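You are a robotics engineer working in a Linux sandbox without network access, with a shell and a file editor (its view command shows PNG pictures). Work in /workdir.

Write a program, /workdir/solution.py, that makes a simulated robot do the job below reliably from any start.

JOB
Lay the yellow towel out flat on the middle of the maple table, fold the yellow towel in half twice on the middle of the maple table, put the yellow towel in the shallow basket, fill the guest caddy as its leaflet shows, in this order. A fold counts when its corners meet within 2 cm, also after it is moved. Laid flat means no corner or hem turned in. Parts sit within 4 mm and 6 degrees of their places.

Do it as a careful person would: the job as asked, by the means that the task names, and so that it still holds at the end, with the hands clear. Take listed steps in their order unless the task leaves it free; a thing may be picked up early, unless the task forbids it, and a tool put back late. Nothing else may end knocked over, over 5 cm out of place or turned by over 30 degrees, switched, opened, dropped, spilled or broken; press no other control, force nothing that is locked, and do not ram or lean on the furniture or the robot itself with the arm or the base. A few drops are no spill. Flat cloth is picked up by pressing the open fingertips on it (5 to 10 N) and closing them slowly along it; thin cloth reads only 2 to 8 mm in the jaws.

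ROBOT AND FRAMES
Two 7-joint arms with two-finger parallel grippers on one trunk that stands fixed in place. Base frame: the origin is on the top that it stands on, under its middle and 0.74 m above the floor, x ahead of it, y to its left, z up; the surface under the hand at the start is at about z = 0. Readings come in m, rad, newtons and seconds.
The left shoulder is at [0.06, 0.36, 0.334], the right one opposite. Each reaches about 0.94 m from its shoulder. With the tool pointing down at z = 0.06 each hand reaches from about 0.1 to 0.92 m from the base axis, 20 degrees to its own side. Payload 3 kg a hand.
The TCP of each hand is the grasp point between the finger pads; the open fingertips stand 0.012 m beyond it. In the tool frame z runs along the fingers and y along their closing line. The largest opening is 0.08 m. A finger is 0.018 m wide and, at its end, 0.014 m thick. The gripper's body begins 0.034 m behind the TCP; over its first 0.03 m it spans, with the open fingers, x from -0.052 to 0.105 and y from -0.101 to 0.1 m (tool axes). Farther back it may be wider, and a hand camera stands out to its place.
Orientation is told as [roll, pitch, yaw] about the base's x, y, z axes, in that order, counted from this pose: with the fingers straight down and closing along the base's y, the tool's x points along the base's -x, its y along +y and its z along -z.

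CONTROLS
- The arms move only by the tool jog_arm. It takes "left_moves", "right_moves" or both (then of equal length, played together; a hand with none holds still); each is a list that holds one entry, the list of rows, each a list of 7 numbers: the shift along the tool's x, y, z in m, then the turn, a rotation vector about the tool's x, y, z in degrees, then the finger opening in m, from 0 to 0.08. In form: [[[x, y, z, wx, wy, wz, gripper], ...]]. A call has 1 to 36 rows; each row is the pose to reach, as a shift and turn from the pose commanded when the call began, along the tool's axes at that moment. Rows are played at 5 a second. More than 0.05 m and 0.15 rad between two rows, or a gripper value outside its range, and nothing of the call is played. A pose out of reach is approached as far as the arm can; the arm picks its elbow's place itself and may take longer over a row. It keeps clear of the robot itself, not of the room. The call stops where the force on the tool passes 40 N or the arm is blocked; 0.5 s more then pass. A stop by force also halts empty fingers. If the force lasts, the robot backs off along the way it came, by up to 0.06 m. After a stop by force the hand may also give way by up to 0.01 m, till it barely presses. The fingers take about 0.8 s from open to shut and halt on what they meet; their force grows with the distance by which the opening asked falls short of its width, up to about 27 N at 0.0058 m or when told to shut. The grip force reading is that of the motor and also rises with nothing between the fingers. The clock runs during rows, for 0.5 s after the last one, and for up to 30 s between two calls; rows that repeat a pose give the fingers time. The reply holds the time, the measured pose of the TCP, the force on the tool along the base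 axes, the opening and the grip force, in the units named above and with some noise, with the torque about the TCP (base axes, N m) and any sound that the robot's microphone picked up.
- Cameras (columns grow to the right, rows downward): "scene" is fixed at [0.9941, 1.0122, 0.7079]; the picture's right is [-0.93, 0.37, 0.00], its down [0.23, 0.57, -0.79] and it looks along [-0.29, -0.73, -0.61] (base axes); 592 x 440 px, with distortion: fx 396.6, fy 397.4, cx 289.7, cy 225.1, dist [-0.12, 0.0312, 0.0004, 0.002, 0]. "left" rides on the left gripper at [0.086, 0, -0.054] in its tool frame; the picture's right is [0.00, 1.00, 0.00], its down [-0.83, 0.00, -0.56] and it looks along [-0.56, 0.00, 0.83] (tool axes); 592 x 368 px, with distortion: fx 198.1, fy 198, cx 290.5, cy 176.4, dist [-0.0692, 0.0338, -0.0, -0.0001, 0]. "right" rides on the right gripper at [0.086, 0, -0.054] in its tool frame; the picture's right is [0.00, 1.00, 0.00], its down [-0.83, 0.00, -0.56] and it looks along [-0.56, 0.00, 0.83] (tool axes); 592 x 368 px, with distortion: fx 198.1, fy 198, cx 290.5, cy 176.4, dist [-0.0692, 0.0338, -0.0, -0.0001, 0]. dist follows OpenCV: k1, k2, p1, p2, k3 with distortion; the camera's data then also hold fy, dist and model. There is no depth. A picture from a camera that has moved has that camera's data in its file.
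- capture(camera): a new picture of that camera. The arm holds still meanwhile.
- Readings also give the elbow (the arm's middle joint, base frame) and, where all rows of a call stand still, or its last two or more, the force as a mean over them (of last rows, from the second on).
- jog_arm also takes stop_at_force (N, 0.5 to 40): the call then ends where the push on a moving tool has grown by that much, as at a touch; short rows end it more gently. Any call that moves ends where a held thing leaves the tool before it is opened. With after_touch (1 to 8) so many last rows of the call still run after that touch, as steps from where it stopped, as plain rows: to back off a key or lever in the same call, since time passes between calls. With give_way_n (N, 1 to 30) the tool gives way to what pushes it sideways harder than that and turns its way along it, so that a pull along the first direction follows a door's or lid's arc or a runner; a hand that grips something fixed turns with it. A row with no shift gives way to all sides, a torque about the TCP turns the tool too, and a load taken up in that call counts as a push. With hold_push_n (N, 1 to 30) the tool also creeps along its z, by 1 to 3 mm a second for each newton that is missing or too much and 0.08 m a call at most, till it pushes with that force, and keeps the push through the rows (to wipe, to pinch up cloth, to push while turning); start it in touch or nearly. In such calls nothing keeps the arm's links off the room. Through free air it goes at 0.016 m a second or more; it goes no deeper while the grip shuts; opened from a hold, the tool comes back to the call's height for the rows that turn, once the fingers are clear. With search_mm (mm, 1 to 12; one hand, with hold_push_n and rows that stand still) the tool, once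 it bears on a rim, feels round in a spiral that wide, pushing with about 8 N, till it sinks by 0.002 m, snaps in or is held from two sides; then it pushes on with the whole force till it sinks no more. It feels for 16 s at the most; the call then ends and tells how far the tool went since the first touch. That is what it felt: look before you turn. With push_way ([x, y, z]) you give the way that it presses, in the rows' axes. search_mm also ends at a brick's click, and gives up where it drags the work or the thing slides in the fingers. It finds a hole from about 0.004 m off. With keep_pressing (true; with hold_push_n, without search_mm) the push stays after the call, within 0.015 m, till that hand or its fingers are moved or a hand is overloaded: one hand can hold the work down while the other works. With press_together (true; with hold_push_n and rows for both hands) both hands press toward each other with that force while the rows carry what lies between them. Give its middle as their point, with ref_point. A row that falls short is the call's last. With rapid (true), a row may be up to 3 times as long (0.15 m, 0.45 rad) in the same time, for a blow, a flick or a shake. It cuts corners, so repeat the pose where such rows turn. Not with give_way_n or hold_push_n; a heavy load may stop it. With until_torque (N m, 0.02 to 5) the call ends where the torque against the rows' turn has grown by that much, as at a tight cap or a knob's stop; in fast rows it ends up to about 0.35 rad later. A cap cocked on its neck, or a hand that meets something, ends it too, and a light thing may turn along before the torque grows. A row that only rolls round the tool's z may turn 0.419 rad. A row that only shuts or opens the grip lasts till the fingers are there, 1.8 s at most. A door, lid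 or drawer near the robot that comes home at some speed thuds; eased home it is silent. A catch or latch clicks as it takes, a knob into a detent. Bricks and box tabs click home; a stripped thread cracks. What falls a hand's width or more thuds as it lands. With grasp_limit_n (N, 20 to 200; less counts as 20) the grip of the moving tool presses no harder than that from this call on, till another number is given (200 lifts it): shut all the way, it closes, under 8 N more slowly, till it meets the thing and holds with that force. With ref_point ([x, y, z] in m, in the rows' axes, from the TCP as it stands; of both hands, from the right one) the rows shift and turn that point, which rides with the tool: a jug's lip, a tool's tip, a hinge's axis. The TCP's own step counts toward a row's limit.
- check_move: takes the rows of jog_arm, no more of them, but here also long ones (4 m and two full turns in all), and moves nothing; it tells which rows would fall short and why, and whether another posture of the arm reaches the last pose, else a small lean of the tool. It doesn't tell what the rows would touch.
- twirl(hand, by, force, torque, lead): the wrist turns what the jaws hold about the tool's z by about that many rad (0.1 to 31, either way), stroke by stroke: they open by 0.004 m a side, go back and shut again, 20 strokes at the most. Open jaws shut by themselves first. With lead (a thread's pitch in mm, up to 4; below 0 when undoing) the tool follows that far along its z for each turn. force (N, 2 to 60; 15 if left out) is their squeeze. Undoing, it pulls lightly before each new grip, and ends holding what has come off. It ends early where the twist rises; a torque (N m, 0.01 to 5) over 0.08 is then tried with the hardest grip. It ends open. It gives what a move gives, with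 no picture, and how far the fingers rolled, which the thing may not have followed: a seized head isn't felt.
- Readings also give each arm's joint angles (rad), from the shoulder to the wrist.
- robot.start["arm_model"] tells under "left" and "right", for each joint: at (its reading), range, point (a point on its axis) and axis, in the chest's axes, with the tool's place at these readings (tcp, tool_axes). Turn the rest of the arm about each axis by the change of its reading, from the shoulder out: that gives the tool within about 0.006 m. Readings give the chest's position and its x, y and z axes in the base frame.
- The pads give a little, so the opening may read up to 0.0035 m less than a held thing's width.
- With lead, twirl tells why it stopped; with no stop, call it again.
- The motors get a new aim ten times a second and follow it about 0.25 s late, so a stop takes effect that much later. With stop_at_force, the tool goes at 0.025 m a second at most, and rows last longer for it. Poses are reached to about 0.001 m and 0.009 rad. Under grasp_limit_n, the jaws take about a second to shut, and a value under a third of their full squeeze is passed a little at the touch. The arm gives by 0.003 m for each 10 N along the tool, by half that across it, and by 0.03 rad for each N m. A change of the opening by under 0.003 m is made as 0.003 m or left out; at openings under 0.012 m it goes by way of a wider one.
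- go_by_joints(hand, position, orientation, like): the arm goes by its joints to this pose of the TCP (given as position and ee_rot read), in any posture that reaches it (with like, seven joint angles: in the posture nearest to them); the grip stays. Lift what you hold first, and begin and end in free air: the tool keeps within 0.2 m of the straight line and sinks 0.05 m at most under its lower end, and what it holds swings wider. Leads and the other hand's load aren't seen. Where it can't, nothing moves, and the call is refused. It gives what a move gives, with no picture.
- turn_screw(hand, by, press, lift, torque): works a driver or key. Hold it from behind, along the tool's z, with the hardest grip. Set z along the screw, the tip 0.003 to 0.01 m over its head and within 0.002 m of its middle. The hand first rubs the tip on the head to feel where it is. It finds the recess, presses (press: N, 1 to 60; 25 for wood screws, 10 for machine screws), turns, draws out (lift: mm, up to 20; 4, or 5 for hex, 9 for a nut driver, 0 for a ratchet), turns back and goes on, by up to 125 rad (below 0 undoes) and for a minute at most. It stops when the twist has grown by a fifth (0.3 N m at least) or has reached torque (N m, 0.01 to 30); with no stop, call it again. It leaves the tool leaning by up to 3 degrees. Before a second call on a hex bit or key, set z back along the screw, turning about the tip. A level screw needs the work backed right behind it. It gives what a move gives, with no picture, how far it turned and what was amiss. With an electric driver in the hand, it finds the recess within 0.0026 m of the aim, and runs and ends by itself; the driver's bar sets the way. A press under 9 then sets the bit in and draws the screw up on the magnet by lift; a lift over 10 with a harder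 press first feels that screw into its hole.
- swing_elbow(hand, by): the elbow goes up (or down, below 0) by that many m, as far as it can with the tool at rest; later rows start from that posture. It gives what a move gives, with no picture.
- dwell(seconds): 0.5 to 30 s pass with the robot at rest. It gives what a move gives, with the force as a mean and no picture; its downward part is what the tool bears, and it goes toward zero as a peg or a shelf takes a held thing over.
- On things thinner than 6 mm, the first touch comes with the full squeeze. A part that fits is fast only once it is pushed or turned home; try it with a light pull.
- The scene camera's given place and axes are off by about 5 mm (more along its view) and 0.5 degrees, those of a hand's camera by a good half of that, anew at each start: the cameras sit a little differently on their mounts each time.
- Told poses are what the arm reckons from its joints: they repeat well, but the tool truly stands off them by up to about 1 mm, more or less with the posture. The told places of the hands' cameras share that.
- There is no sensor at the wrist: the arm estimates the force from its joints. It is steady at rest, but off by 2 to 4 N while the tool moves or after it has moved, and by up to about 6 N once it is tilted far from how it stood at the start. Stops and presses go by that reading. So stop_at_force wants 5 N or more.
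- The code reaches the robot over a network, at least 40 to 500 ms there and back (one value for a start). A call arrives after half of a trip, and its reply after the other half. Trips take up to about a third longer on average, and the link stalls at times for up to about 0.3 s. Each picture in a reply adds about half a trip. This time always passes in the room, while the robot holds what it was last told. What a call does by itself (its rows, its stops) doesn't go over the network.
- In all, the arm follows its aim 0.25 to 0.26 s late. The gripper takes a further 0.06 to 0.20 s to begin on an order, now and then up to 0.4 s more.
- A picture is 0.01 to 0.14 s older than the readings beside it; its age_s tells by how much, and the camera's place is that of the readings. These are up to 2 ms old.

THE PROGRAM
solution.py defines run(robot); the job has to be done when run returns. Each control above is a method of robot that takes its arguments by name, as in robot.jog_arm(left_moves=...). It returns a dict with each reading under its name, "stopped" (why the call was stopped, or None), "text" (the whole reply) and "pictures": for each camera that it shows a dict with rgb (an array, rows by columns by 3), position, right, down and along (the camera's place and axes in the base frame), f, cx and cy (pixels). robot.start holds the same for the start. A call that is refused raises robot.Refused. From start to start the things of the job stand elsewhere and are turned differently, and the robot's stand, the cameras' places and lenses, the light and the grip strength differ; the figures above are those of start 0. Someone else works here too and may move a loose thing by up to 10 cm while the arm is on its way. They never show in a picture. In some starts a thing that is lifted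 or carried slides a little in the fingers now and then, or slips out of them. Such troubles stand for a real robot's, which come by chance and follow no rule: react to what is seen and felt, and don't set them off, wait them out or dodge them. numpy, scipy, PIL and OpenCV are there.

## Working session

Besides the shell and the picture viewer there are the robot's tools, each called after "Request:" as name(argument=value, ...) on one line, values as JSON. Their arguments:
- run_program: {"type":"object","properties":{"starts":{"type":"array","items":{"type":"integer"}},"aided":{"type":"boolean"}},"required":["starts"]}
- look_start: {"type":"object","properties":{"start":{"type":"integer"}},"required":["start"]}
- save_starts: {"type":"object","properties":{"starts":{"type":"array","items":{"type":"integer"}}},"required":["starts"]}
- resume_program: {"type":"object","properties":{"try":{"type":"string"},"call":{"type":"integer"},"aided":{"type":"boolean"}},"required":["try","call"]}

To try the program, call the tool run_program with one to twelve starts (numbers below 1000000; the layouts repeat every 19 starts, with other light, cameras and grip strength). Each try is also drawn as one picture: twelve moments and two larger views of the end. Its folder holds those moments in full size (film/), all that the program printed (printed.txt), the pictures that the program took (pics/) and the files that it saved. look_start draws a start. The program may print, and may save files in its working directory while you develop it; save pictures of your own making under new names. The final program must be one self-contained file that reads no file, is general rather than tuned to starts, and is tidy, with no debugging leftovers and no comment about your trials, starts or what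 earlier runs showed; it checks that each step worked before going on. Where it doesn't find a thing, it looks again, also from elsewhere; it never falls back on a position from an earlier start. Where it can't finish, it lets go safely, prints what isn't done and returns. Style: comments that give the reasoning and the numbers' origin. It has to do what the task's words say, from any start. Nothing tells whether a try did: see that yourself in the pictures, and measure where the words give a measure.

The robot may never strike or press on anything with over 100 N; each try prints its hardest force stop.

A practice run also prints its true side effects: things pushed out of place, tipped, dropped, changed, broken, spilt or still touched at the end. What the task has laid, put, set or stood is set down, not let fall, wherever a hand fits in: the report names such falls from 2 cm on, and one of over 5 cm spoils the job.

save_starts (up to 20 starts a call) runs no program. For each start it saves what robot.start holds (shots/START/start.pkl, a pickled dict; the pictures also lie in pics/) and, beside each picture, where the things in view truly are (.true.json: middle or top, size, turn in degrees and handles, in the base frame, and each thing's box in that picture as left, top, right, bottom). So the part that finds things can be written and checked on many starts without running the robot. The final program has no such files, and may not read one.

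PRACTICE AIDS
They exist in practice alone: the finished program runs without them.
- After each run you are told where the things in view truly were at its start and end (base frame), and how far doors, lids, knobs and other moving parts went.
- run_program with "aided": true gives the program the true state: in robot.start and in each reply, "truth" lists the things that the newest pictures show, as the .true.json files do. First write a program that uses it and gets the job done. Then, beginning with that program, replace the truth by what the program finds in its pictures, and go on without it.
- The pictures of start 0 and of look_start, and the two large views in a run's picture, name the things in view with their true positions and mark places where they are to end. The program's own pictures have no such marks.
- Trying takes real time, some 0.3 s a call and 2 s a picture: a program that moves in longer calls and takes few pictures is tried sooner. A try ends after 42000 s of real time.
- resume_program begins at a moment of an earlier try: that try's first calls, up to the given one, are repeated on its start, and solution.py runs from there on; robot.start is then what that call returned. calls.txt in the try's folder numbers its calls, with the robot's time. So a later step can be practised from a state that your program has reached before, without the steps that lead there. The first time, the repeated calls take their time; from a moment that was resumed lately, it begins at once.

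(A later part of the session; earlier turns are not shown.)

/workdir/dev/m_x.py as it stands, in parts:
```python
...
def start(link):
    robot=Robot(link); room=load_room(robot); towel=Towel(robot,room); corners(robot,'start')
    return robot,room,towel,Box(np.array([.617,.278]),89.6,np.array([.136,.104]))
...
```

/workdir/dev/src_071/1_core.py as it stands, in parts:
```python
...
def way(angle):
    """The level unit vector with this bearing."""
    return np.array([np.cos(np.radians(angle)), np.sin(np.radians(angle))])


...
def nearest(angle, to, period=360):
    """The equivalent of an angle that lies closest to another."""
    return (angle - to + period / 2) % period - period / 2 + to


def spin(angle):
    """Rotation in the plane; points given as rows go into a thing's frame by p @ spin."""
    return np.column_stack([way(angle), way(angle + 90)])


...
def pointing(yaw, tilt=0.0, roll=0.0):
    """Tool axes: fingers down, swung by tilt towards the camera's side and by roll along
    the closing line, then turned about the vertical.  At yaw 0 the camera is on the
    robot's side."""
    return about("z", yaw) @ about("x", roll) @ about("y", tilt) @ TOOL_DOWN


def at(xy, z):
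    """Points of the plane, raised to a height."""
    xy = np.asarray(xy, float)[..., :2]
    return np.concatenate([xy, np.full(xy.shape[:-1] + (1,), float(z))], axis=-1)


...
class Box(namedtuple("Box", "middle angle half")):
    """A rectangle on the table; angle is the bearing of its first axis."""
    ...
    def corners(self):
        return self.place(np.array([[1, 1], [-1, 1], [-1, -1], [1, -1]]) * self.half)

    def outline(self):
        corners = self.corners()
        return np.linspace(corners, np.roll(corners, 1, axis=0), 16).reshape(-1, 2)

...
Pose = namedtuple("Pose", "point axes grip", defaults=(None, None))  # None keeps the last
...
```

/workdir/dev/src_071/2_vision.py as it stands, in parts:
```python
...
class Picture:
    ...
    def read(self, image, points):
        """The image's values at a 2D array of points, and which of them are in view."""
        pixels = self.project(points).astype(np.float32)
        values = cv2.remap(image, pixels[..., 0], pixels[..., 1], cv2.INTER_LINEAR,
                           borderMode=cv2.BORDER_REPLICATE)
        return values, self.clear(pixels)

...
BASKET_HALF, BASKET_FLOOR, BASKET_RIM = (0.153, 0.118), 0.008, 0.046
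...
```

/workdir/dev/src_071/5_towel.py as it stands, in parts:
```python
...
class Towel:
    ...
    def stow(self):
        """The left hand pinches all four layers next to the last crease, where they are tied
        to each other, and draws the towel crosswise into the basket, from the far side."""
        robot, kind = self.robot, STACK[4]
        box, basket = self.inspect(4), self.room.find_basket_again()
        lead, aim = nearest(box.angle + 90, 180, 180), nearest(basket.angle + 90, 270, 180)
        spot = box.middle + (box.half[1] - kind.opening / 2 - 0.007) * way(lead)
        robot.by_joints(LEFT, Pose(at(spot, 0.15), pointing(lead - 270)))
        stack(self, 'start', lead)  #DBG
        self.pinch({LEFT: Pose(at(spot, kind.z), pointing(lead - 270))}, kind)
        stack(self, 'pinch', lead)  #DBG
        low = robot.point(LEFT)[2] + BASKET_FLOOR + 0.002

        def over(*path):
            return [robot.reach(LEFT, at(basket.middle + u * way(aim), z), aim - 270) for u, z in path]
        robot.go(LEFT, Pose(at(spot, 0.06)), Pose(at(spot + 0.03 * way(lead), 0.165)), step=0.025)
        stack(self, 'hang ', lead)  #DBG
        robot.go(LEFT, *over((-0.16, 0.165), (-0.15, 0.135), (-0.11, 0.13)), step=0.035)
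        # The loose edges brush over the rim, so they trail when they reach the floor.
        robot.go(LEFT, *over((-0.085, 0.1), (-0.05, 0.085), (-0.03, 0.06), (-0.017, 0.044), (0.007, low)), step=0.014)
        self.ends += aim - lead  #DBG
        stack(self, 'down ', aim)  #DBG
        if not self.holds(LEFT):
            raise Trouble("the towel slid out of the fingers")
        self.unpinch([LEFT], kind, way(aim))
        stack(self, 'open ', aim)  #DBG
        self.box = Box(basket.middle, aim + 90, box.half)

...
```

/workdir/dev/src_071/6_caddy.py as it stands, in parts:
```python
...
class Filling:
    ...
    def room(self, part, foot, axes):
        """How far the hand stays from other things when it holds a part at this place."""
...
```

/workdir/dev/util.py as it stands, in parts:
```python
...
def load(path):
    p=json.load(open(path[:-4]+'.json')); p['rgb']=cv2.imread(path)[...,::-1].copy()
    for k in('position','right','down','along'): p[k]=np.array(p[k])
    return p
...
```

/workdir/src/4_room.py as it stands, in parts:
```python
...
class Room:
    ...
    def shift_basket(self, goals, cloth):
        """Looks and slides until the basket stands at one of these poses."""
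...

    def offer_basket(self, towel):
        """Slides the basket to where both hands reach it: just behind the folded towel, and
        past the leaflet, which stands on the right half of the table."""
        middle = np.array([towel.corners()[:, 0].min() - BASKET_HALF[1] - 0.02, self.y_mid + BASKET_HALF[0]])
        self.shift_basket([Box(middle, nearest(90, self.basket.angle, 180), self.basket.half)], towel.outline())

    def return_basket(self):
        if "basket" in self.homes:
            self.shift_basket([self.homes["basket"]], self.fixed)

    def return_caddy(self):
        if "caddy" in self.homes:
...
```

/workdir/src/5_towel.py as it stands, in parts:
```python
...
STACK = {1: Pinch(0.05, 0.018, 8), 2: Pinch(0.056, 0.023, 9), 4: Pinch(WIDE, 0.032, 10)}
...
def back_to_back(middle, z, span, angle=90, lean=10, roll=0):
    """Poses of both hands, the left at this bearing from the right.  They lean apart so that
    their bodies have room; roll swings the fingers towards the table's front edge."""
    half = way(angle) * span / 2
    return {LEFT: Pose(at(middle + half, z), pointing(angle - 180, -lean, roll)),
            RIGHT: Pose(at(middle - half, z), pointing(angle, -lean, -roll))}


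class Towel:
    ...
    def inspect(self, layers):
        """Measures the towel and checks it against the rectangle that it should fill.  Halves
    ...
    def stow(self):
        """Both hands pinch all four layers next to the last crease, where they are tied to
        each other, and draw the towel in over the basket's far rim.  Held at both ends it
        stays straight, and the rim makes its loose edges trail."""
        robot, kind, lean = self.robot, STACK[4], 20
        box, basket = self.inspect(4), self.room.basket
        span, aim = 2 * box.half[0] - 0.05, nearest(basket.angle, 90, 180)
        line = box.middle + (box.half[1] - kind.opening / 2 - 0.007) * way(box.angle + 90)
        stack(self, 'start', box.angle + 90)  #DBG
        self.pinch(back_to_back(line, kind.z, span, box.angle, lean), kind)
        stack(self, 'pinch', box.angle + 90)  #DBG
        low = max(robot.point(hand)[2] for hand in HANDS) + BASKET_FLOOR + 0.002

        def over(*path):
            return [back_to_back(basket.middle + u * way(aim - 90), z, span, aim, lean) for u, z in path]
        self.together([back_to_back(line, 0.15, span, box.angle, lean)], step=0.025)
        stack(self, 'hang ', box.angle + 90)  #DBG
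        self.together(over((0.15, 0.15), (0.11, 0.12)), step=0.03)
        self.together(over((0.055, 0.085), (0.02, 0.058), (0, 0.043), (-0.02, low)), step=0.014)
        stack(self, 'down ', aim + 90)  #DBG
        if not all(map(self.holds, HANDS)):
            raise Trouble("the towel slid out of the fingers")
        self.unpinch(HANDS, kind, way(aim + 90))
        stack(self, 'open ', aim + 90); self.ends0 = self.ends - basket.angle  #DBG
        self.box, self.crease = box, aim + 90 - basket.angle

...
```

```bash
cd /workdir; cat src/3_common.py; cat dev/t30.py; cat dev/dbg.py; cat build.py
```

```text
# ------------------------------------------------------------------------------ looking round

def other(hand):
    return LEFT if hand == RIGHT else RIGHT


def parked(hand):
    """A pose on the hand's own side, above everything and out of the other's way."""
    return Pose(np.array([0.42, 0.52 if hand == LEFT else -0.52, 0.33]), pointing(0))


def hand_underside(opening):
    """Points of the faces of the hand that come down on things, in the tool frame."""
    jaw = opening / 2
    faces = [(-0.02, 0.02, 0, 0.102, 0.034), (-0.03, 0.03, 0, 0.102, 0.08),  # body
             (-0.053, -0.03, 0, 0.018, 0.043), (0.075, 0.11, 0, 0.02, 0.048),  # plug, camera
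             (0.03, 0.075, 0, 0.02, 0.062),  # the camera's stalk
             (-0.01, 0.01, jaw, jaw + 0.014, -0.012), (-0.01, 0.01, jaw, jaw + 0.026, 0.012)]
    half = np.array([(x, y, -height) for x0, x1, y0, y1, height in faces
                     for x in np.linspace(x0, x1, 4) for y in np.linspace(y0, y1, 2 + int((y1 - y0) / 0.01))])
    return np.vstack([half, half * [1, -1, 1]])


def search(robot, hand, finder, name, xy, height, tilt=15):
    """Looks for a thing from above a place, and then from places round it."""
    for shift, yaw in ((0, 0), 0), ((0.05, -0.13), 20), ((0.05, 0.13), -20), ((-0.08, 0), 0):
        robot.travel({hand: overhead(np.add(xy, shift), height, yaw, tilt, None)})
        found = finder(robot.look(hand))
        if found is not None:
            return found
    raise Trouble(f"the {name} is not to be seen")


def retreat(robot):
    """Takes both hands straight up and then to their own sides."""
    for hand in HANDS:
        robot.go(hand, Pose(at(robot.point(hand), max(robot.point(hand)[2], 0.22))))
    for hand in sorted(HANDS, key=lambda h: np.linalg.norm(robot.point(h) - parked(h).point)):
        robot.travel({hand: parked(hand)})


def tell(trouble):
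    print(f"Trouble: {trouble}.")
    note(f"Trouble: {trouble}.", '' if isinstance(trouble, Trouble) else __import__('traceback').format_exc())  #DBG


def persist(step, recover, tries=3):
    """Runs a step until it works, making the robot safe after each failure."""
    for left in reversed(range(tries)):
        try:
            return step()
        except MISHAPS as trouble:
            tell(trouble)
            recover()
            if not left:
                raise
exec(open('/workdir/dev/mock.py').read())
def note(*a): pass
def stack(*a): pass

for s in range(19):
    m=Mock([]); robot=m.R=Robot(m); room=mock_room(robot,s); T=Towel(robot,room); print('layout',s,end=' ')
    oj=m.jog_arm; J=[]; S=[]
    def jog(**k):
        r=oj(**k); J.append(r['left_joint angles']+r['right_joint angles']); S.append([robot.arm[h].stretch(np.array(r[h+'_position']),Rotation.from_euler('xyz',r[h+'_ee_rot']).as_matrix()@TOOL_DOWN) for h in HANDS]); return r
    m.jog_arm=jog
    def measure(xy,z,yaw=0):
        for turn in (0,180): robot.travel({RIGHT:T.aside(),LEFT:overhead(np.array([xy[0],max(xy[1],-.02)])-0.03*way(yaw-turn),.38,yaw-turn,15,None)})
        return T.box._replace(angle=nearest(T.box.angle,90,180)),0
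    T.measure=measure
    try:
        T.box=Box(T.middle,90,TOWEL_HALF); T.fold(1); T.fold(2); b=T.box
        def shift(goals,cloth): room.basket=goals[0]
        room.shift_basket=shift; room.offer_basket(T.box); n=len(J); T.stow(); A=np.array(J[n+4:])
        print('towel',b.middle.round(3),'basket',room.basket.middle.round(3),'j7L %.2f %.2f j7R %.2f %.2f j6 %.2f %.2f j4 %.2f'%(A[:,6].min(),A[:,6].max(),A[:,13].min(),A[:,13].max(),A[:,5].min(),A[:,12].min(),A[:,3].max()),'stretch',np.min(S[n+4:],0).round(3),np.max(S[n+4:],0).round(3))
    except Trouble as e: print(e)


# ---- debugging helpers (development builds only)
import time as _time
_T0=_time.time()
np.set_printoptions(precision=3, suppress=True, linewidth=200)
def _f(a):
    if isinstance(a,float): return '%.4g'%a
    if isinstance(a,np.ndarray): return str(a.round(1 if np.abs(a).max()>2 else 3).tolist()).replace(' ','')
    return str(a)
_LOG=[]
def note(*a):
    with open('log.txt','a') as f: f.write(' '.join(map(_f,a))+'\n')
def say(*a):
    note(*a); print(*map(_f,a),flush=True)
_N={'shampoo':'mini shampoo','body wash':'mini body wash','lotion':'mini lotion','candle':'votive candle','dish':'round guest dish','soap':'round guest soap','cup':'guest cup'}
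def things(robot,cam='scene'):
    if 'truth' not in robot.link.start: return {}
    t=robot.link.capture(camera=cam)['truth']; t=t['things'] if isinstance(t,dict) else t
    return {x['name']:x for x in t}
def truth(robot,part,tag):
    for h in HANDS:
        if robot.point(h)[2]<0.2:
            t=things(robot,h).get(_N[part.name])
            if t: note('  T',tag,'t=%.0f'%robot.now['time'],(np.array(t['centre'])-robot.point(h))*1000,t['centre'],t['foot_top_z'],t['tilt'])
def true_y(link):
    t=link.start['truth']; t=t['things'] if isinstance(t,dict) else t
    return [x for x in t if x['name']=='middle of the maple table'][0]['top'][1]
def report(robot,tag,outline=None):
    t=None
    if 'truth' in robot.link.start: t=things(robot,'scene').get('yellow towel') or things(robot,LEFT).get('yellow towel')
    extra=''
    if outline is not None:
        b,fl=fit_cloth(outline); extra='a%.2f %.0fx%.0f@%.0f,%.0f,%.0f f%.0f'%(share_open(outline),*(b.half*2000),*(b.middle*1000),b.angle,fl*1000)
    note(tag,'t=%.0f/%.0f'%(robot.now['time'],_time.time()-_T0),extra,*( [str((np.array(t['own_corners'])*1000).round().astype(int).tolist()).replace(' ',''),t['lies_open'],_gap(t)] if t else []))
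def _gap(t):
    C=np.array(t['own_corners'])*1000; c=C[:,:2]; d=np.linalg.norm(c[:,None]-c,axis=-1)
    if d.max()<90:
        return 'GAP4 %.0f'%d.max()
    pairs=min(((0,1),(2,3)),((0,3),(1,2)),key=lambda p:max(d[p[0]],d[p[1]]))
    if max(d[p] for p in pairs)<70:
        return 'GAP2 '+' '.join(str((C[max(p,key=lambda i:C[i,2])]-C[min(p,key=lambda i:C[i,2])])[:2].round().astype(int).tolist()).replace(' ','') for p in pairs)
    return ''
Robot.force=lambda self,hand: np.array(self.now[hand+"_contact_force"])
class _TimeUp(Exception): pass
_call=Robot.call
def _capped(self,control,**k):
    if self.now['time']>_CAP and 'truth' in self.link.start: raise _TimeUp
    return _call(self,control,**k)
Robot.call=_capped; _CAP=1100; _run=run
def run(link):
    try: _run(link)
    except _TimeUp: say('TIME UP')

def stack(towel,tag,lead):
    robot=towel.robot
    if 'truth' not in robot.link.start: return note('S',tag,robot.width(LEFT)*1e3)
    t=things(robot,'scene').get('yellow towel') or things(robot,LEFT).get('yellow towel')
    if not t: return
    C=np.array(t['own_corners'])*1000
    if tag=='start' and getattr(towel,'order',None) is None:
        o=np.argsort(C[:,2]); t_,h=o[3],o[2]
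        if (t_-h)%2==0: h=o[1]
        towel.order=[(h+2)%4,(t_+2)%4,h,t_]
    C=C[towel.order]; m=C[1:3,:2].mean(0); v=-way(lead); u=way(lead+90); u=u*np.sign(u@way(towel.ends)); I=lambda a:' '.join('%3d'%round(x) for x in a)
    p=(robot.point(LEFT) if tag=='pat  ' else (robot.point(LEFT)+robot.point(RIGHT))/2)*1000; towel.gap=np.linalg.norm(C[:,None,:2]-C[:,:2],axis=-1).max()
    note('S %s out %s | along %s | z %s | gap %.0f | in %s tcp %.1f w %.1f %.1f open %.2f t=%.0f'%(tag,I((C[:,:2]-m)@v),I((C[:,:2]-m)@u),I(C[:,2]),towel.gap,I([(m-p[:2])@u,(m-p[:2])@v]),p[2],robot.width(LEFT)*1e3,robot.width(RIGHT)*1e3,t['lies_open'],robot.now['time']))
"""python3 build.py final | python3 build.py dev/m_xxx.py (development main)"""
import sys,glob,re
parts=[open(f).read() for f in sorted(glob.glob('/workdir/src/*.py'))]
s='\n'.join(parts)
if sys.argv[1]=='final':
    s=''.join(l for l in s.splitlines(True) if not l.rstrip().endswith('#DBG'))
else:
    s+=open('/workdir/dev/dbg.py').read()
    if sys.argv[1]!='debug': s+='\n\n'+open('/workdir/'+sys.argv[1]).read()
compile(s,'solution.py','exec')
open('/workdir/solution.py','w').write(s)
import symtable,builtins,ast
top=symtable.symtable(s,'s','exec'); known={x.get_name() for x in top.get_symbols() if x.is_assigned() or x.is_imported() or x.is_namespace()}|set(dir(builtins))
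used=set()
def walk(t):
    for x in t.get_symbols():
        if x.is_referenced() and (x.is_global() or t is top):
            used.add(x.get_name())
            if x.get_name() not in known: print('UNDEFINED',x.get_name(),'in',t.get_name())
    for c in t.get_children(): walk(c)
walk(top)
tree=ast.parse(s); attrs={n.attr for n in ast.walk(tree) if isinstance(n,ast.Attribute)}
defs={n.name for c in ast.walk(tree) if isinstance(c,ast.ClassDef) for n in c.body if isinstance(n,ast.FunctionDef)}
stored={n.attr for n in ast.walk(tree) if isinstance(n,ast.Attribute) and isinstance(n.ctx,ast.Store)}
for n in ast.walk(tree):
    if isinstance(n,ast.Attribute) and isinstance(n.value,ast.Name) and n.value.id in('self','robot') and n.attr not in defs|stored|{'middle','angle','half','start'}: print('UNKNOWN attr',n.attr,n.lineno)
if sys.argv[1]=='final': print('unused',known-used-set(dir(builtins))-{'run'},{d for d in defs-attrs if not d.startswith('__')})
print(len(s.splitlines()),'lines')
```

```bash
cd /workdir; cat src/6_caddy.py; ls runs | tail -30
```

```text
# ------------------------------------------------------------------------------ the caddy

CARRY = 0.1  # a carried part's foot passes over the bottles, whose caps reach to 0.084


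def aside(point, axes):
    """The TCP's place, level with a point, from which the camera looks most steeply down on
    what stands below that point without losing it over the picture's top edge."""
    return point - (0.06 + 0.15 * axes[2, 0]) * at(unit(axes[:2, 0]), 0)


class Filling:
    """Brings the parts from the tray into the caddy, one hand doing all."""

    def __init__(self, robot, y_mid):
        self.robot, self.y_mid, self.hand = robot, y_mid, RIGHT
        self.caddy, self.tray, self.places, self.seated = None, None, {}, []

    def empty(self):
        return [part for part in RECESSED if part not in self.seated]

    def view(self, point, axes, grip=None):
        self.robot.travel({self.hand: Pose(point, axes, grip)})
        return self.robot.look(self.hand)

    def orbit(self, xy, height, yaws):
        """Pictures of a place from several sides.  Yaws are counted towards the other arm,
        the way in which the wrist turns farthest."""
        side, pictures = 1 if self.hand == RIGHT else -1, []
        for yaw in sorted(yaws, reverse=self.robot.axes(self.hand)[1, 1] < 0):
            pictures.append(self.view(*self.robot.reach(self.hand, at(xy, height), side * yaw, WIDE)))
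        return pictures

    def survey(self, finder, name):
        return search(self.robot, self.hand, finder, name, (0.48, self.y_mid - 0.32), 0.42, 10)

    def prepare(self):
        """Finds the caddy, gives the job to the nearer hand, and measures how that hand's
        camera sits on its mount: the recesses must come out alike from all sides."""
        self.caddy = self.survey(lambda picture: find_caddy(picture, self.empty()), "caddy")
        self.hand = LEFT if self.caddy.middle[1] > 0 else RIGHT
        self.robot.travel({other(self.hand): parked(other(self.hand))})
        middle = self.caddy.middle
        pictures = self.orbit(middle - [0.09, 0], 0.21, [0]) + self.orbit(middle, 0.15, [0, 90, 180])
        caddy = find_caddy(pictures[-1], self.empty()) or self.caddy
        self.caddy, share, mount = fit_caddy(pictures, caddy, self.empty(), np.zeros(6))
        note('calibrated', self.hand, self.caddy.middle, self.caddy.angle, share, mount * 1000)  #DBG
        if share < 0.6:
            raise Trouble("the caddy's recesses are not where its outline puts them")
        self.robot.mount[self.hand] = mount

    def take_stock(self, wanted):
        """Finds the parts that are still to be brought: on the tray, and if the wanted one
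        is not there, on the table and the caddy, where it may have slipped or been moved."""
        self.tray, self.places = self.survey(find_tray, "tray"), {}
        for middle, span, feet in ((self.tray.middle, 0.13, [TRAY_FLOOR]),
                                   (self.caddy.middle, 0.13, [0.003, CADDY_TOP]),
                                   (self.tray.middle + [0.04, 0.13], 0.15, [0.0]),
                                   (self.tray.middle + [0.04, -0.13], 0.15, [0.0])):
            pictures = self.orbit(middle, 0.19, [0, 180])
            for part, foot in product(PARTS, feet):
                if part not in self.seated and part not in self.places:
                    place = find_part(pictures, part, middle, span, foot)
                    if place is not None:
                        self.places[part] = place
            if wanted in self.places:
                return
        raise Trouble(f"the {wanted.name} does not stand anywhere in sight")

    def seat(self, part):
        return at(self.caddy.place(part.seat[:2]), part.seat[2])

    def room(self, part, foot, axes):
        """How far the hand stays from other things when it holds a part at this place."""
        point, arm = foot + UP * part.hold, self.robot.arm[self.hand]
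        if not all(0.245 < arm.stretch(p, axes) < 0.695 for p in (point, aside(point + UP * CARRY, axes))):
            return -1.0
        points = point + hand_underside(2 * part.radius + 0.014) @ axes.T
        standing = {**self.places, **{p: self.seat(p) for p in self.seated if p is not DISH}}
        gaps = [np.maximum(np.linalg.norm(points[:, :2] - place[:2], axis=1) - p.radius,
                           points[:, 2] - place[2] - p.height).min()
                for p, place in standing.items() if p is not part]
        # The leaflet stands behind the tray and leans back by 3 in 4.
        leaflet = self.tray.corners()[:, 0].min() - 0.015
        return min(gaps + [0.8 * (points[:, 0] + 0.75 * points[:, 2] - leaflet).min(), 0.008])

    def choose_grip(self, part):
        """Tool axes for taking and for seating a part.  It is round, so the two yaws are
        free; the tilt must be the same.  Room counts first, then little turning."""
        spots, options = (self.places[part], self.seat(part)), []
        now = bearing(self.robot.axes(self.hand)[:, 1]) - 90
        for tilt in (0, -12, 12):
            rooms = [{yaw: self.room(part, spot, pointing(yaw, tilt))
                      for yaw in self.robot.yaws(self.hand, spot)} for spot in spots]
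            for (take, a), (put, b) in product(rooms[0].items(), rooms[1].items()):
                effort = 20 * abs(tilt) + abs(put - take) + abs(nearest(now, take) - take)
                options.append((min(a, b) + 0.2 * (a + b) - 1e-5 * effort, take, put, tilt, a, b))
        _, take, put, tilt, *rooms = max(options)
        note(part.name, 'grip', take, put, tilt, np.array(rooms) * 1000)  #DBG
        if min(rooms) < -0.002:
            raise Trouble(f"there is no room for the hand round the {part.name}")
        return pointing(take, tilt), pointing(put, tilt)

    def lower(self, point, axes):
        """Across at the present height, then straight down, the last bit slowly."""
        robot, hand = self.robot, self.hand
        robot.go(hand, Pose(at(point, robot.point(hand)[2]), axes), Pose(point + UP * 0.01),
                 Pose(point + UP * 0.003), Pose(point), step=0.025)

    def rise(self, height=CARRY + 0.025):
        point = self.robot.point(self.hand)
        if point[2] < height:
            self.robot.go(self.hand, Pose(at(point, height)), step=0.03)

    def holds(self, part):
        return (self.robot.grip[self.hand] == 0
                and -0.005 < self.robot.width(self.hand) - 2 * part.radius < 0.003)

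    def measure(self, part, place, axes):
        """A part's place from two sides of the spot over it, ending right above it."""
        above = at(place, CARRY + 0.025)
        pictures = [self.view(aside(above + UP * 0.02, axes), axes, 2 * part.radius + 0.014),
                    self.view(above, axes)]
        found, share = fit_rim(pictures, place, part.rim)
        note('  measured', share, (found - place) * 1000)  #DBG
        if share < 0.4:
            raise Trouble(f"the {part.name} does not stand where it should")
        return found

    def take(self, part, axes):
        """Grips a part and returns where its foot is in the tool frame."""
        robot, hand = self.robot, self.hand
        place = self.places[part] = self.measure(part, self.places[part], axes)
        self.lower(place + UP * part.hold, axes)
        robot.go(hand, Pose(None, None, 0.0), rest=3, grasp_limit_n=20)
        if not self.holds(part):
            raise Trouble(f"the fingers did not close on the {part.name}")
        foot = (place - robot.point(hand)) @ robot.axes(hand) * [1, 0, 1]  # the jaws centre it in y
        self.rise(CARRY + part.hold)
        return foot

    def sight_seat(self, part, axes):
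        """With the part in the hand, measures where its seat is now."""
        for _ in range(3):
            seat = self.seat(part)
            picture = self.view(aside(at(seat, CARRY + part.hold), axes), axes)
            _, share, _ = fit_caddy([picture], self.caddy, self.empty())
            rim = DISH.rim if part is SOAP else Rim(0.01, RED, ((part.radius + PLAY, 1),))
            found, own_share = fit_rim([picture], at(seat, DISH.seat[2]), rim)
            note('  seat', share, own_share, (found - seat)[:2] * 1000)  #DBG
            if share > 0.3 and own_share > 0.4:
                self.caddy = self.caddy._replace(middle=self.caddy.middle + (found - seat)[:2])
                return self.seat(part)
            self.find_caddy_again()
        raise Trouble(f"the seat of the {part.name} cannot be made out")

    def find_caddy_again(self):
        angles = self.caddy.angle + np.arange(-42, 43, 6)
        self.caddy = self.survey(lambda picture: find_caddy(picture, self.empty(), angles), "caddy")

    def set_down(self, point, axes, stir=0.0):
        """Feels down to 3 mm below a point and returns how far above it the tool ended.
        Aim and grip are together about as uncertain as the play in a recess, so the tool may
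        stir in a small circle while the foot passes the rim, 10 mm over the floor."""
        self.lower(point + UP * 0.013, axes)
        spiral = [point + at(stir * way(60 * row), 0.012 - 0.0004 * row) for row in range(18 if stir else 0)]
        self.robot.go(self.hand, *(Pose(p, axes) for p in spiral + [point + UP * 0.004, point - UP * 0.003]),
                      step=0.0025, stop_at_force=10)
        note('  down', (self.robot.point(self.hand) - point) * 1000, self.robot.force(self.hand))  #DBG
        return self.robot.point(self.hand)[2] - point[2]

    def let_go(self, part):
        self.robot.go(self.hand, Pose(None, None, 2 * part.radius + 0.014), rest=2)
        self.rise()

    def bring(self, part):
        if part not in self.places:
            self.take_stock(part)
        take, put = self.choose_grip(part)
        foot = self.take(part, take)
        try:
            seat = self.sight_seat(part, put)
            short = self.set_down(seat - put @ foot, put, 0.0 if part is SOAP else 0.002)
            if short > 0.0025 or not self.holds(part):
                raise Trouble(f"the {part.name} did not go down into its seat")
        except Trouble:
            # It caught on the rim or slid in the fingers.  On its old spot it stands level
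            # again, ready for a fresh grip.
            if self.holds(part):
                self.rise(CARRY + part.hold)
                self.robot.travel({self.hand: Pose(at(self.places[part], CARRY + part.hold), take)})
                self.set_down(self.places[part] - take @ foot, take)
            raise
        self.let_go(part)
        del self.places[part]
        off = self.measure(part, seat, put) - seat
        truth(self.robot, part, 'seated')  #DBG
        if np.linalg.norm(off[:2]) > 0.005 or abs(off[2]) > 0.003:  # stirring shifts the caddy by 2 mm
            raise Trouble(f"the {part.name} does not sit in its place")
        self.seated.append(part)

    def run(self):
        persist(self.prepare, self.rise)
        for part in PARTS:
            def recover(part=part):
                truth(self.robot, part, 'trouble')  #DBG
                self.let_go(part)
                self.places = {}
            persist(lambda part=part: self.bring(part), recover, 6)
067_start608
067_start609
067_start610
067_start611
068_start405
069_start412
070_start700
070_start701
070_start702
070_start703
070_start704
070_start705
070_start706
070_start707
070_start708
070_start709
070_start710
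070_start718
071_start800
071_start801
071_start802
071_start803
071_start804
071_start805
071_start806
071_start807
071_start808
071_start809
071_start810
071_start811
```

```bash
cd /workdir; python3 - <<'E'
import re
p='src/4_room.py'; s=open(p).read()
old=s[s.index("    def offer_basket"):s.index("    def return_basket")]
new='''    def offer_basket(self, towel):
        """Slides the basket to where both hands reach it: just behind the folded towel and
        past the leaflet, which stands behind the tray.  Set askew, it is nearer to the right
        arm and less close under the left one."""
        angle = 65
        leaflet = np.array([self.tray.corners()[:, 0].min(), self.y_mid])
        local = [leaflet @ way(angle) + BASKET_HALF[0], (towel.corners() @ way(angle + 90)).max() + BASKET_HALF[1] + 0.02]
        goal = Box(spin(angle) @ local, nearest(angle, self.basket.angle, 180), self.basket.half)
        self.shift_basket([goal], towel.outline())

'''
s=s.replace(old,new); open(p,'w').write(s)
E
sed -i 's/span, aim = 2 \* box.half\[0\] - 0.05, nearest(basket.angle, 90, 180)/span, aim = 2 * box.half[0] - 0.05, nearest(basket.angle, 90, 180)/' src/5_towel.py
python3 build.py final; python3 dev/t30.py | grep -v "^stretch right"; cat dev/mock.py; ls shots | head -50; python3 - <<'E'
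import json,glob
for s in range(19):
    f=glob.glob(f'/workdir/shots/{s}/pics/*scene*.true.json')
    if not f: continue
    t=json.load(open(f[0])); t=t['things'] if isinstance(t,dict) else t
    for x in t:
        if 'leaflet' in x['name'] or 'tray' in x['name'] or 'middle' in x['name']:
            if s==0: print(x)
E
```

```text
unused set() set()
1588 lines
layout 0 towel [0.613 0.142] basket [0.428 0.321] j7L -2.76 -1.85 j7R -1.49 0.04 j6 0.47 0.16 j4 2.71 stretch [0.314 0.433] [0.462 0.565]
layout 1 stretch right [0.773 0.144 0.103] 0.7
towel [0.613 0.228] basket [0.431 0.414] j7L -2.82 -1.99 j7R -1.27 0.11 j6 0.51 0.38 j4 2.58 stretch [0.355 0.45 ] [0.467 0.64 ]
layout 2 stretch right [0.773 0.155 0.236] 0.701
towel [0.613 0.239] basket [0.43  0.424] j7L -2.82 -2.00 j7R -1.25 0.11 j6 0.52 0.40 j4 2.57 stretch [0.36  0.451] [0.469 0.649]
layout 3 towel [0.613 0.148] basket [0.428 0.326] j7L -2.77 -1.86 j7R -1.48 0.05 j6 0.47 0.17 j4 2.70 stretch [0.315 0.427] [0.461 0.568]
layout 4 towel [0.613 0.181] basket [0.431 0.367] j7L -2.79 -1.92 j7R -1.39 0.08 j6 0.49 0.26 j4 2.65 stretch [0.334 0.436] [0.458 0.6  ]
layout 5 stretch right [0.773 0.155 0.236] 0.701
towel [0.613 0.239] basket [0.447 0.459] j7L -2.82 -2.00 j7R -1.25 0.10 j6 0.52 0.52 j4 2.46 stretch [0.392 0.46 ] [0.495 0.687]
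layout 6 towel [0.613 0.044] basket [0.427 0.222] j7L -2.69 -1.69 j7R -1.73 -0.14 j6 0.44 -0.01 j4 2.76 stretch [0.294 0.41 ] [0.484 0.516]
layout 7 towel [0.613 0.173] basket [0.416 0.327] j7L -2.79 -1.90 j7R -1.41 0.09 j6 0.49 0.16 j4 2.74 stretch [0.305 0.443] [0.458 0.583]
layout 8 towel [0.613 0.134] basket [0.429 0.316] j7L -2.76 -1.84 j7R -1.51 0.03 j6 0.47 0.15 j4 2.71 stretch [0.313 0.42 ] [0.463 0.561]
layout 9 stretch right [0.773 0.155 0.236] 0.701
towel [0.613 0.239] basket [0.447 0.46 ] j7L -2.82 -2.00 j7R -1.25 0.09 j6 0.52 0.52 j4 2.46 stretch [0.393 0.46 ] [0.496 0.688]
layout 10 stretch right [0.773 0.155 0.236] 0.701
towel [0.613 0.239] basket [0.428 0.418] j7L -2.82 -2.00 j7R -1.25 0.12 j6 0.52 0.38 j4 2.59 stretch [0.354 0.451] [0.465 0.643]
layout 11 stretch right [0.773 0.149 0.124] 0.701
towel [0.613 0.233] basket [0.43  0.417] j7L -2.82 -1.99 j7R -1.26 0.11 j6 0.52 0.38 j4 2.58 stretch [0.356 0.448] [0.467 0.643]
layout 12 towel [0.613 0.138] basket [0.428 0.318] j7L -2.76 -1.85 j7R -1.50 0.03 j6 0.47 0.16 j4 2.71 stretch [0.314 0.421] [0.462 0.563]
layout 13 towel [0.613 0.144] basket [0.427 0.322] j7L -2.77 -1.86 j7R -1.49 0.04 j6 0.47 0.16 j4 2.71 stretch [0.314 0.425] [0.461 0.566]
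layout 14 stretch right [0.773 0.143 0.083] 0.702
towel [0.613 0.227] basket [0.434 0.419] j7L -2.82 -1.98 j7R -1.28 0.10 j6 0.51 0.39 j4 2.57 stretch [0.36  0.456] [0.471 0.646]
layout 15 WRIST JUMP right [ 0.39  -0.05   0.043]
WRIST JUMP right [ 0.34  -0.027  0.102]
towel [ 0.613 -0.149] basket [0.424 0.021] j7L -2.39 -1.32 j7R -2.10 0.08 j6 0.40 -0.34 j4 2.63 stretch [0.329 0.286] [0.569 0.461]
layout 16 stretch right [0.773 0.155 0.236] 0.701
towel [0.613 0.239] basket [0.429 0.421] j7L -2.82 -2.00 j7R -1.25 0.11 j6 0.52 0.39 j4 2.58 stretch [0.357 0.452] [0.467 0.646]
layout 17 towel [0.613 0.143] basket [0.429 0.325] j7L -2.76 -1.86 j7R -1.49 0.04 j6 0.47 0.17 j4 2.70 stretch [0.317 0.422] [0.462 0.565]
layout 18 towel [0.613 0.144] basket [0.427 0.322] j7L -2.77 -1.86 j7R -1.49 0.04 j6 0.47 0.16 j4 2.71 stretch [0.314 0.422] [0.461 0.566]
import sys,glob,time,pickle,os
exec(open('/workdir/dev/util.py').read())
for f in sorted(glob.glob('/workdir/src/*.py')): exec(open(f).read())
def report(*a): pass
class Mock:
    class Refused(Exception): pass
    def __init__(s,pics):
        s.start=pickle.load(open('/workdir/shots/0/start.pkl','rb')); s.start.pop('truth',None); s.now=dict(s.start); s.pics=pics; s.k=0; s.w=.005; s.R=None
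    def jog_arm(s,**kw):
        now=dict(s.now); now['stopped']=None; now['text']=''
        for h in HANDS:
            if h+'_moves' not in kw: continue
            p=np.array(now[h+'_position']); R=Rotation.from_euler('xyz',now[h+'_ee_rot']).as_matrix()@TOOL_DOWN; lp,lR=p,R
            for r in kw[h+'_moves'][0]:
                q=p+R@r[:3]; Q=R@Rotation.from_rotvec(r[3:6],degrees=True).as_matrix()
                a=Rotation.from_matrix(lR.T@Q).as_rotvec()
                if np.linalg.norm(q-lp)>.05 or np.linalg.norm(a)>(.419 if np.linalg.norm(a[:2])<1e-4 and np.linalg.norm(q-lp)<1e-5 else .15): print('ROW TOO LONG')
                lp,lR=q,Q
                st=s.R.arm[h].stretch(q,Q)
                if st>.70: print('stretch',h,q.round(3),round(st,3))
                j=s.R.arm[h].posture(q,Q)
                if j is None: print('no posture',h,q.round(3),Rotation.from_matrix(Q@TOOL_DOWN).as_euler('xyz',degrees=True).round())
                else:
                    if abs(j[6]-now[h+'_joint angles'][6])>1: print('WRIST JUMP',h,q.round(3))
                    now[h+'_joint angles']=j.tolist()
            now[h+'_position']=q.tolist(); now[h+'_ee_rot']=Rotation.from_matrix(Q@TOOL_DOWN).as_euler('xyz').tolist(); now[h+'_grip_width']=max(r[6],s.w,.009)
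            n=len(kw[h+'_moves'][0])
        now['time']+=n*.2+.8; s.now=now; return now
    def go_by_joints(s,hand,position,orientation,like):
        s.now=dict(s.now); s.now.update({hand+'_position':position,hand+'_ee_rot':orientation,hand+'_joint angles':like,'stopped':None}); return s.now
    def dwell(s,**k): return s.now
    def capture(s,camera):
        p=s.pics[min(s.k,len(s.pics)-1)]; s.k+=1; return {'pictures':{camera:p}}
def mock_room(robot,s):
    sys.path.insert(0,'/workdir/dev'); import lay2; t=lay2.truth(s)
    B=lambda n,half,d=0:Box(np.array(t[n]['centre'][:2]),t[n]['yaw']+d,np.array(half))
    r=Room.__new__(Room); r.robot=robot; r.y_mid=t['middle of the maple table']['top'][1]; r.edge=.74
    r.tray=B('gray toiletry tray',(.11,.075)); r.caddy=B('bamboo guest caddy',CADDY_HALF); r.homes={"basket":B("shallow basket",BASKET_HALF,-90)}
    r.basket=Box(np.array([.28,r.y_mid+.3]),90,np.array(BASKET_HALF))
    m=r.caddy.corners()[:,1].max()
    if m>.085: r.caddy=r.caddy._replace(middle=r.caddy.middle-[0,m-.05])
    return r
0
1
10
11
119
12
120
121
122
123
124
125
126
127
128
129
13
130
131
132
133
134
135
136
137
138
14
15
16
17
18
2
3
4
5
6
7
8
9
{'name': 'middle of the maple table', 'top': [0.46, 0.18, 0.0], 'size': [1.0, 0.56], 'yaw': 90.0}
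{'name': 'gray toiletry tray', 'centre': [0.444, -0.177, 0.007], 'size': [0.22, 0.15, 0.014], 'yaw': 91.0, 'tilt': 0, 'foot_top_z': [0.0, 0.014], 'box': [279, 145, 339, 179]}
```

```bash
cd /workdir; python3 - <<'E'
p='src/5_towel.py'; s=open(p).read()
s=s.replace('''    half = way(angle) * span / 2
    return {LEFT: Pose(at(middle + half, z), pointing(angle - 180, -lean, roll)),
            RIGHT: Pose(at(middle - half, z), pointing(angle, -lean, -roll))}''','''    half, (left, right) = way(angle) * span / 2, np.broadcast_to(lean, 2)
    return {LEFT: Pose(at(middle + half, z), pointing(angle - 180, -left, roll)),
            RIGHT: Pose(at(middle - half, z), pointing(angle, -right, -roll))}''')
s=s.replace('''        robot, kind, lean = self.robot, STACK[4], 20
        box, basket = self.inspect(4), self.room.basket
''','''        robot, kind = self.robot, STACK[4]
        box, basket = self.inspect(4), self.room.basket
        # The right hand's lean is for its reach; near its shoulder it would straighten the wrist.
        right = np.interp(basket.middle[1], [0.1, 0.46], [2, 20])
        lean = max(24 - right, 10), right
''')
open(p,'w').write(s)
E
python3 build.py final; python3 dev/t30.py | grep -v "^stretch right \[0.773" | sed 's/stretch right \[0.773.*//' ; python3 - <<'E'
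import pickle
s=pickle.load(open('/workdir/shots/0/start.pkl','rb')); print(s['arm_model']['left']['range'],s['arm_model']['right']['range'])
E
```

```text
unused set() set()
1591 lines
layout 0 towel [0.613 0.142] basket [0.428 0.321] j7L -2.65 -1.61 j7R -1.24 0.02 j6 0.32 0.35 j4 2.79 stretch [0.291 0.433] [0.464 0.58 ]
layout 1 
towel [0.613 0.228] basket [0.431 0.414] j7L -2.72 -1.74 j7R -1.20 0.10 j6 0.37 0.44 j4 2.69 stretch [0.325 0.45 ] [0.455 0.646]
layout 2 
stretch right [0.757 0.155 0.073] 0.7
towel [0.613 0.239] basket [0.43  0.424] j7L -2.73 -1.76 j7R -1.19 0.10 j6 0.37 0.46 j4 2.67 stretch [0.329 0.451] [0.455 0.653]
layout 3 towel [0.613 0.148] basket [0.428 0.326] j7L -2.66 -1.62 j7R -1.24 0.03 j6 0.32 0.36 j4 2.79 stretch [0.292 0.427] [0.464 0.584]
layout 4 towel [0.613 0.181] basket [0.431 0.367] j7L -2.68 -1.66 j7R -1.23 0.06 j6 0.33 0.39 j4 2.74 stretch [0.306 0.436] [0.459 0.612]
layout 5 
stretch right [0.757 0.155 0.073] 0.7
towel [0.613 0.239] basket [0.447 0.459] j7L -2.74 -1.76 j7R -1.24 0.10 j6 0.41 0.52 j4 2.57 stretch [0.36 0.46] [0.47  0.687]
layout 6 towel [0.613 0.044] basket [0.427 0.222] j7L -2.63 -1.57 j7R -1.27 -0.07 j6 0.38 0.30 j4 2.79 stretch [0.287 0.41 ] [0.487 0.531]
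layout 7 towel [0.613 0.173] basket [0.416 0.327] j7L -2.68 -1.66 j7R -1.19 0.05 j6 0.31 0.35 j4 2.82 stretch [0.281 0.443] [0.46  0.593]
layout 8 towel [0.613 0.134] basket [0.429 0.316] j7L -2.65 -1.61 j7R -1.25 0.02 j6 0.33 0.35 j4 2.79 stretch [0.292 0.42 ] [0.466 0.577]
layout 9 
stretch right [0.757 0.155 0.073] 0.7
towel [0.613 0.239] basket [0.447 0.46 ] j7L -2.74 -1.76 j7R -1.25 0.09 j6 0.41 0.52 j4 2.57 stretch [0.361 0.46 ] [0.471 0.688]
layout 10 
stretch right [0.757 0.155 0.073] 0.7
towel [0.613 0.239] basket [0.428 0.418] j7L -2.73 -1.76 j7R -1.18 0.11 j6 0.37 0.44 j4 2.69 stretch [0.323 0.451] [0.455 0.648]
layout 11 
towel [0.613 0.233] basket [0.43  0.417] j7L -2.72 -1.75 j7R -1.19 0.10 j6 0.37 0.44 j4 2.68 stretch [0.325 0.448] [0.455 0.648]
layout 12 towel [0.613 0.138] basket [0.428 0.318] j7L -2.65 -1.61 j7R -1.25 0.02 j6 0.33 0.35 j4 2.79 stretch [0.292 0.421] [0.465 0.579]
layout 13 towel [0.613 0.144] basket [0.427 0.322] j7L -2.66 -1.61 j7R -1.24 0.02 j6 0.32 0.35 j4 2.79 stretch [0.291 0.425] [0.464 0.581]
layout 14 
towel [0.613 0.227] basket [0.434 0.419] j7L -2.72 -1.74 j7R -1.21 0.09 j6 0.37 0.45 j4 2.67 stretch [0.329 0.456] [0.455 0.651]
layout 15 towel [ 0.613 -0.149] basket [0.424 0.021] j7L -2.44 -1.38 j7R -1.41 -0.28 j6 0.43 0.17 j4 2.62 stretch [0.329 0.34 ] [0.566 0.468]
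layout 16 
stretch right [0.757 0.155 0.073] 0.7
towel [0.613 0.239] basket [0.429 0.421] j7L -2.73 -1.76 j7R -1.18 0.10 j6 0.37 0.45 j4 2.68 stretch [0.326 0.452] [0.455 0.651]
layout 17 towel [0.613 0.143] basket [0.429 0.325] j7L -2.65 -1.61 j7R -1.25 0.02 j6 0.32 0.36 j4 2.78 stretch [0.294 0.422] [0.464 0.584]
layout 18 towel [0.613 0.144] basket [0.427 0.322] j7L -2.66 -1.61 j7R -1.24 0.02 j6 0.32 0.35 j4 2.79 stretch [0.291 0.422] [0.464 0.581]
[[-2.86234, 2.86234], [-1.72788, 1.72788], [-2.86234, 2.86234], [0.10472, 3.03687], [-2.86234, 2.86234], [-0.57596, 3.12414], [-3.64774, 2.07694]] [[-2.86234, 2.86234], [-1.72788, 1.72788], [-2.86234, 2.86234], [0.10472, 3.03687], [-2.86234, 2.86234], [-0.57596, 3.12414], [-3.64774, 2.07694]]
```

```bash
cd /workdir; cat dev/t29.py; python3 dev/t29.py 071; python3 dev/t29.py 070; python3 dev/t29.py 067; grep -n -A14 "check 2" runs/071_start803/log.txt | head -70 | cut -c1-220
```

```text
import glob,re,sys,numpy as np
G=lambda l:np.array(eval(re.search(r'\[\[.*\]\]',l).group()),float)
for run in sys.argv[1:]:
  for f in sorted(glob.glob('/workdir/runs/%s_*/log.txt'%run)):
    L=[l for l in open(f) if 'merit' not in l]; name=f.split('/')[3][9:]
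    for i,l in enumerate(L[:-2]):
        if l.startswith('check 2') and L[i+1].startswith(' pinched') and '[[' in L[i-1]:
            e=[k for k in range(i+1,min(i+9,len(L))) if L[k].startswith('check')]
            C=G(L[i-1]); P=np.array([eval(x) for x in re.findall(r'\[[^\]]*\]',L[i+1])]); P=P[np.argsort(-P[:,0])]
            lo,hi=np.argsort(C[:,1])[:2],np.argsort(C[:,1])[2:]; lo=lo[np.argsort(C[lo,2])]; hi=hi[np.argsort(C[hi,2])]
            M=(C[lo]+C[hi])/2
            print(name,'shift %.0f'%(M[1,1]-M[0,1]),'pinch-lower %.0f'%(P[0,1]-M[0,1]),'inset',(M[:,0]-P[0,0]).round().astype(int),'w',P[:,3],'->',L[e[0]-1].split()[-1] if e else [x[:40] for x in L[i+2:i+4]])
800 shift 2 pinch-lower -1 inset [16 18] w [10.8  8.8] -> 19
801 shift 1 pinch-lower -2 inset [18 20] w [8.7 9.9] -> 19
802 shift 4 pinch-lower 2 inset [16 18] w [8.5 8.5] -> 0.32
802 shift 2 pinch-lower -1 inset [12 16] w [ 9.5 10.7] -> 20
803 shift 3 pinch-lower 1 inset [15 17] w [4.5 8.7] -> [5,5]
803 shift 4 pinch-lower 2 inset [14 17] w [4.5 6.4] -> [6,7]
803 shift 4 pinch-lower 0 inset [14 18] w [7.3 5.9] -> ['Trouble: a layer of the towel was left b', 'Trouble: a layer of the towel was left b']
803 shift 2 pinch-lower -2 inset [12 17] w [9.5 9.5] -> 25
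804 shift 22 pinch-lower 5 inset [18  3] w [6.8 6.8] -> [8,24]
804 shift -2 pinch-lower -3 inset [16 18] w [7.1 9.3] -> [6,-2]
804 shift -1 pinch-lower -2 inset [15 18] w [7.4 8.1] -> [6,-2]
804 shift -2 pinch-lower -1 inset [17 20] w [7.4 8.7] -> ['Trouble: a layer of the towel was left b', 'Trouble: a layer of the towel was left b']
805 shift 3 pinch-lower 0 inset [15 18] w [9.  8.3] -> 21
806 shift 2 pinch-lower 0 inset [17 20] w [9.7 8.6] -> 18
807 shift 0 pinch-lower -3 inset [14 16] w [8.8 8.5] -> 22
808 shift 2 pinch-lower -2 inset [18 19] w [10.1  8.5] -> 22
809 shift 0 pinch-lower -1 inset [20 22] w [9.7 9. ] -> 17
810 shift -0 pinch-lower -3 inset [16 20] w [8.7 9.2] -> 15
811 shift 2 pinch-lower 1 inset [17 19] w [9.5 8.5] -> 18
700 shift -2 pinch-lower -0 inset [14 19] w [8.9 8.9] -> 18
701 shift -2 pinch-lower -1 inset [13 17] w [8.6 7.8] -> 18
705 shift 2 pinch-lower 2 inset [17 20] w [7.2 8.4] -> [5,1]
705 shift 1 pinch-lower 1 inset [17 21] w [8. 8.] -> 22
706 shift 0 pinch-lower 1 inset [14 17] w [8.7 8.7] -> 31
708 shift 0 pinch-lower 1 inset [14 19] w [8.4 9.6] -> 20
709 shift -2 pinch-lower -4 inset [16 20] w [9.  8.6] -> 12
718 shift 2 pinch-lower 3 inset [16 19] w [8.5 8.2] -> 18
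600 shift 9 pinch-lower 4 inset [16 19] w [7.7 9.5] -> 21
601 shift 10 pinch-lower 3 inset [16 18] w [ 8.6 11.3] -> 20
602 shift 6 pinch-lower 2 inset [10 15] w [4.8 7.8] -> ['  lifted 14 0.0044 0.0078\n', 'Trouble: a layer of the towel was left b']
603 shift 7 pinch-lower 4 inset [17 20] w [ 8.9 10. ] -> 22
604 shift -2 pinch-lower 2 inset [17 18] w [10.5  9.9] -> 15
604 shift -5 pinch-lower -3 inset [15 18] w [6.5 8.2] -> ['  lifted 10 0.0078 0.0058\n', 'Trouble: a layer of the towel was left b']
605 shift 10 pinch-lower 7 inset [10 18] w [8.6 8.3] -> [-1,5]
605 shift 3 pinch-lower 3 inset [15 19] w [ 7.9 12.5] -> 27
606 shift 6 pinch-lower 2 inset [16 18] w [ 9.9 11.2] -> 13
607 shift 8 pinch-lower 3 inset [16 18] w [7.7 9.1] -> 23
608 shift 10 pinch-lower 6 inset [14 18] w [ 7.6 13.7] -> [-1,7]
609 shift 10 pinch-lower 5 inset [16 20] w [9.2 8.8] -> 20
609 shift 6 pinch-lower 1 inset [19 18] w [ 7.5 10.5] -> 24
610 shift 8 pinch-lower 3 inset [17 19] w [ 9. 13.] -> 23
611 shift 14 pinch-lower 4 inset [14 19] w [9.3 8.8] -> 22
56:check 2 [-0.4,4.8] 5.286 [0.624,0.279] 89.96
57- pinched m0 [708.6,277.8,21.2,4.5,-180.1] [543.0,279.7,20.6,8.7,0.2]
58-Trouble: a layer of the towel was left behind. 
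59-look t=466/1594 a0.51 277x208@628,276,89 f6 [[729,412,14],[728,410,5],[722,139,3],[727,144,12]] 0.5 GAP2 [1,2] [5,5]
60-look t=473/1601 a0.51 277x207@628,280,89 f5 [[729,412,14],[728,410,5],[722,139,3],[727,144,12]] 0.5 GAP2 [1,2] [5,5]
61:check 2 [-6.0,1.5] 5.162 [0.628,0.278] 89.4
62- pinched m0 [710.9,276.1,21.0,4.5,-180.9] [547.7,278.3,20.2,6.4,-0.5]
63-Trouble: a layer of the towel was left behind. 
64-look t=504/1736 a0.50 275x207@629,275,88 f6 [[732,409,14],[730,408,5],[719,135,3],[725,142,11]] 0.49 GAP2 [2,1] [6,7]
65-look t=509/1741 a0.50 276x207@628,278,89 f8 [[732,409,14],[730,408,5],[719,135,3],[725,142,11]] 0.49 GAP2 [2,1] [6,7]
66:check 2 [-7.2,1.0] 6.944 [0.628,0.276] 88.51
67- pinched m0 [710.4,271.5,21.8,7.3,-181.4] [547.0,277.4,20.1,5.9,-1.3]
68-Trouble: a layer of the towel was left behind. 
69-Trouble: a layer of the towel was left behind. 
70-look t=542/1875 a0.52 279x212@631,272,89 f7 [[733,408,14],[732,405,6],[720,134,3],[726,143,11]] 0.49 GAP2 [1,3] [6,9]
71- pinched m1 [556.9,382.6,19.0,6.4,-43.8]
72- hangs 0.3338
73-look t=581/2014 a0.37 303x148@560,409,77 f47 [[622,468,3],[546,468,3],[538,244,12],[517,251,18]] 0.36 
74- pinched m1 [533.0,281.7,20.3,10.1,-78.3]
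75- hangs 0.2954
76-look t=617/2145 a0.38 303x147@558,395,77 f38 [[543,363,3],[585,335,3],[575,568,3],[592,559,8]] 0.36 GAP2 [0,0] [17,-9]
77- pinched m1 [531.7,262.2,19.2,4.8,-90.9]
78-SHORT stopped in row 3 (left hand): the held thing left the tool; the commanded pose is now the measured one [0.531,0.262,0.083,0.532,0.262,0.149] [0.7,0.3,-0.5,2.4,0.4,0.4,-1.7]
79-Trouble: stopped in row 3 (left hand): the held thing left the tool; the commanded pose is now the measured one. 
80-look t=640/2188 a0.37 304x143@559,396,75 f33 [[543,363,3],[585,335,3],[576,567,4],[593,558,8]] 0.35 GAP2 [0,0] [17,-9]
--
110:check 2 [-1.8,6.9] 4.921 [0.624,0.277] 88.84
111- pinched m0 [709.3,273.0,22.0,9.5,-181.5] [541.0,278.8,21.9,9.5,-0.7]
112-  lifted 0.009 0.0081
113-  laid 0.0076 0.0076
114-look t=924/2972 a0.27 210x148@596,242,89 f11 [[670,339,7],[654,347,3],[661,350,20],[677,336,11]] 0.28 GAP4 25
115-look t=932/2979 a0.27 211x149@598,246,89 f11 [[670,339,7],[654,347,3],[661,350,20],[677,336,11]] 0.28 GAP4 25
116-check 4 [-1.5,7.1] 11.23 [0.597,0.244] 89.14
117-basket merit 1.46 [0.231,0.591] 91
118-basket now (array([0.231, 0.591]), np.float64(-89.0)) (array([0.483, 0.577]), np.float64(4.0)) 938.5
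119-slide grip 0.0109 [-1.0,-0.6,2.3]
120-basket merit 1.55 [0.473,0.574] 2
121-basket now (array([0.473, 0.574]), np.float64(2.0)) (array([0.483, 0.577]), np.float64(4.0)) 961.5
122-look t=966/3011 a0.27 210x146@596,242,89 f10 [[670,339,7],[654,347,3],[661,350,20],[677,336,11]] 0.28 GAP4 25
123-look t=971/3017 a0.27 211x148@598,246,89 f12 [[670,339,7],[654,347,3],[661,350,20],[677,336,11]] 0.28 GAP4 25
124-check 4 [0.07,-0.855] 11.01 [0.597,0.244] 89.06
```

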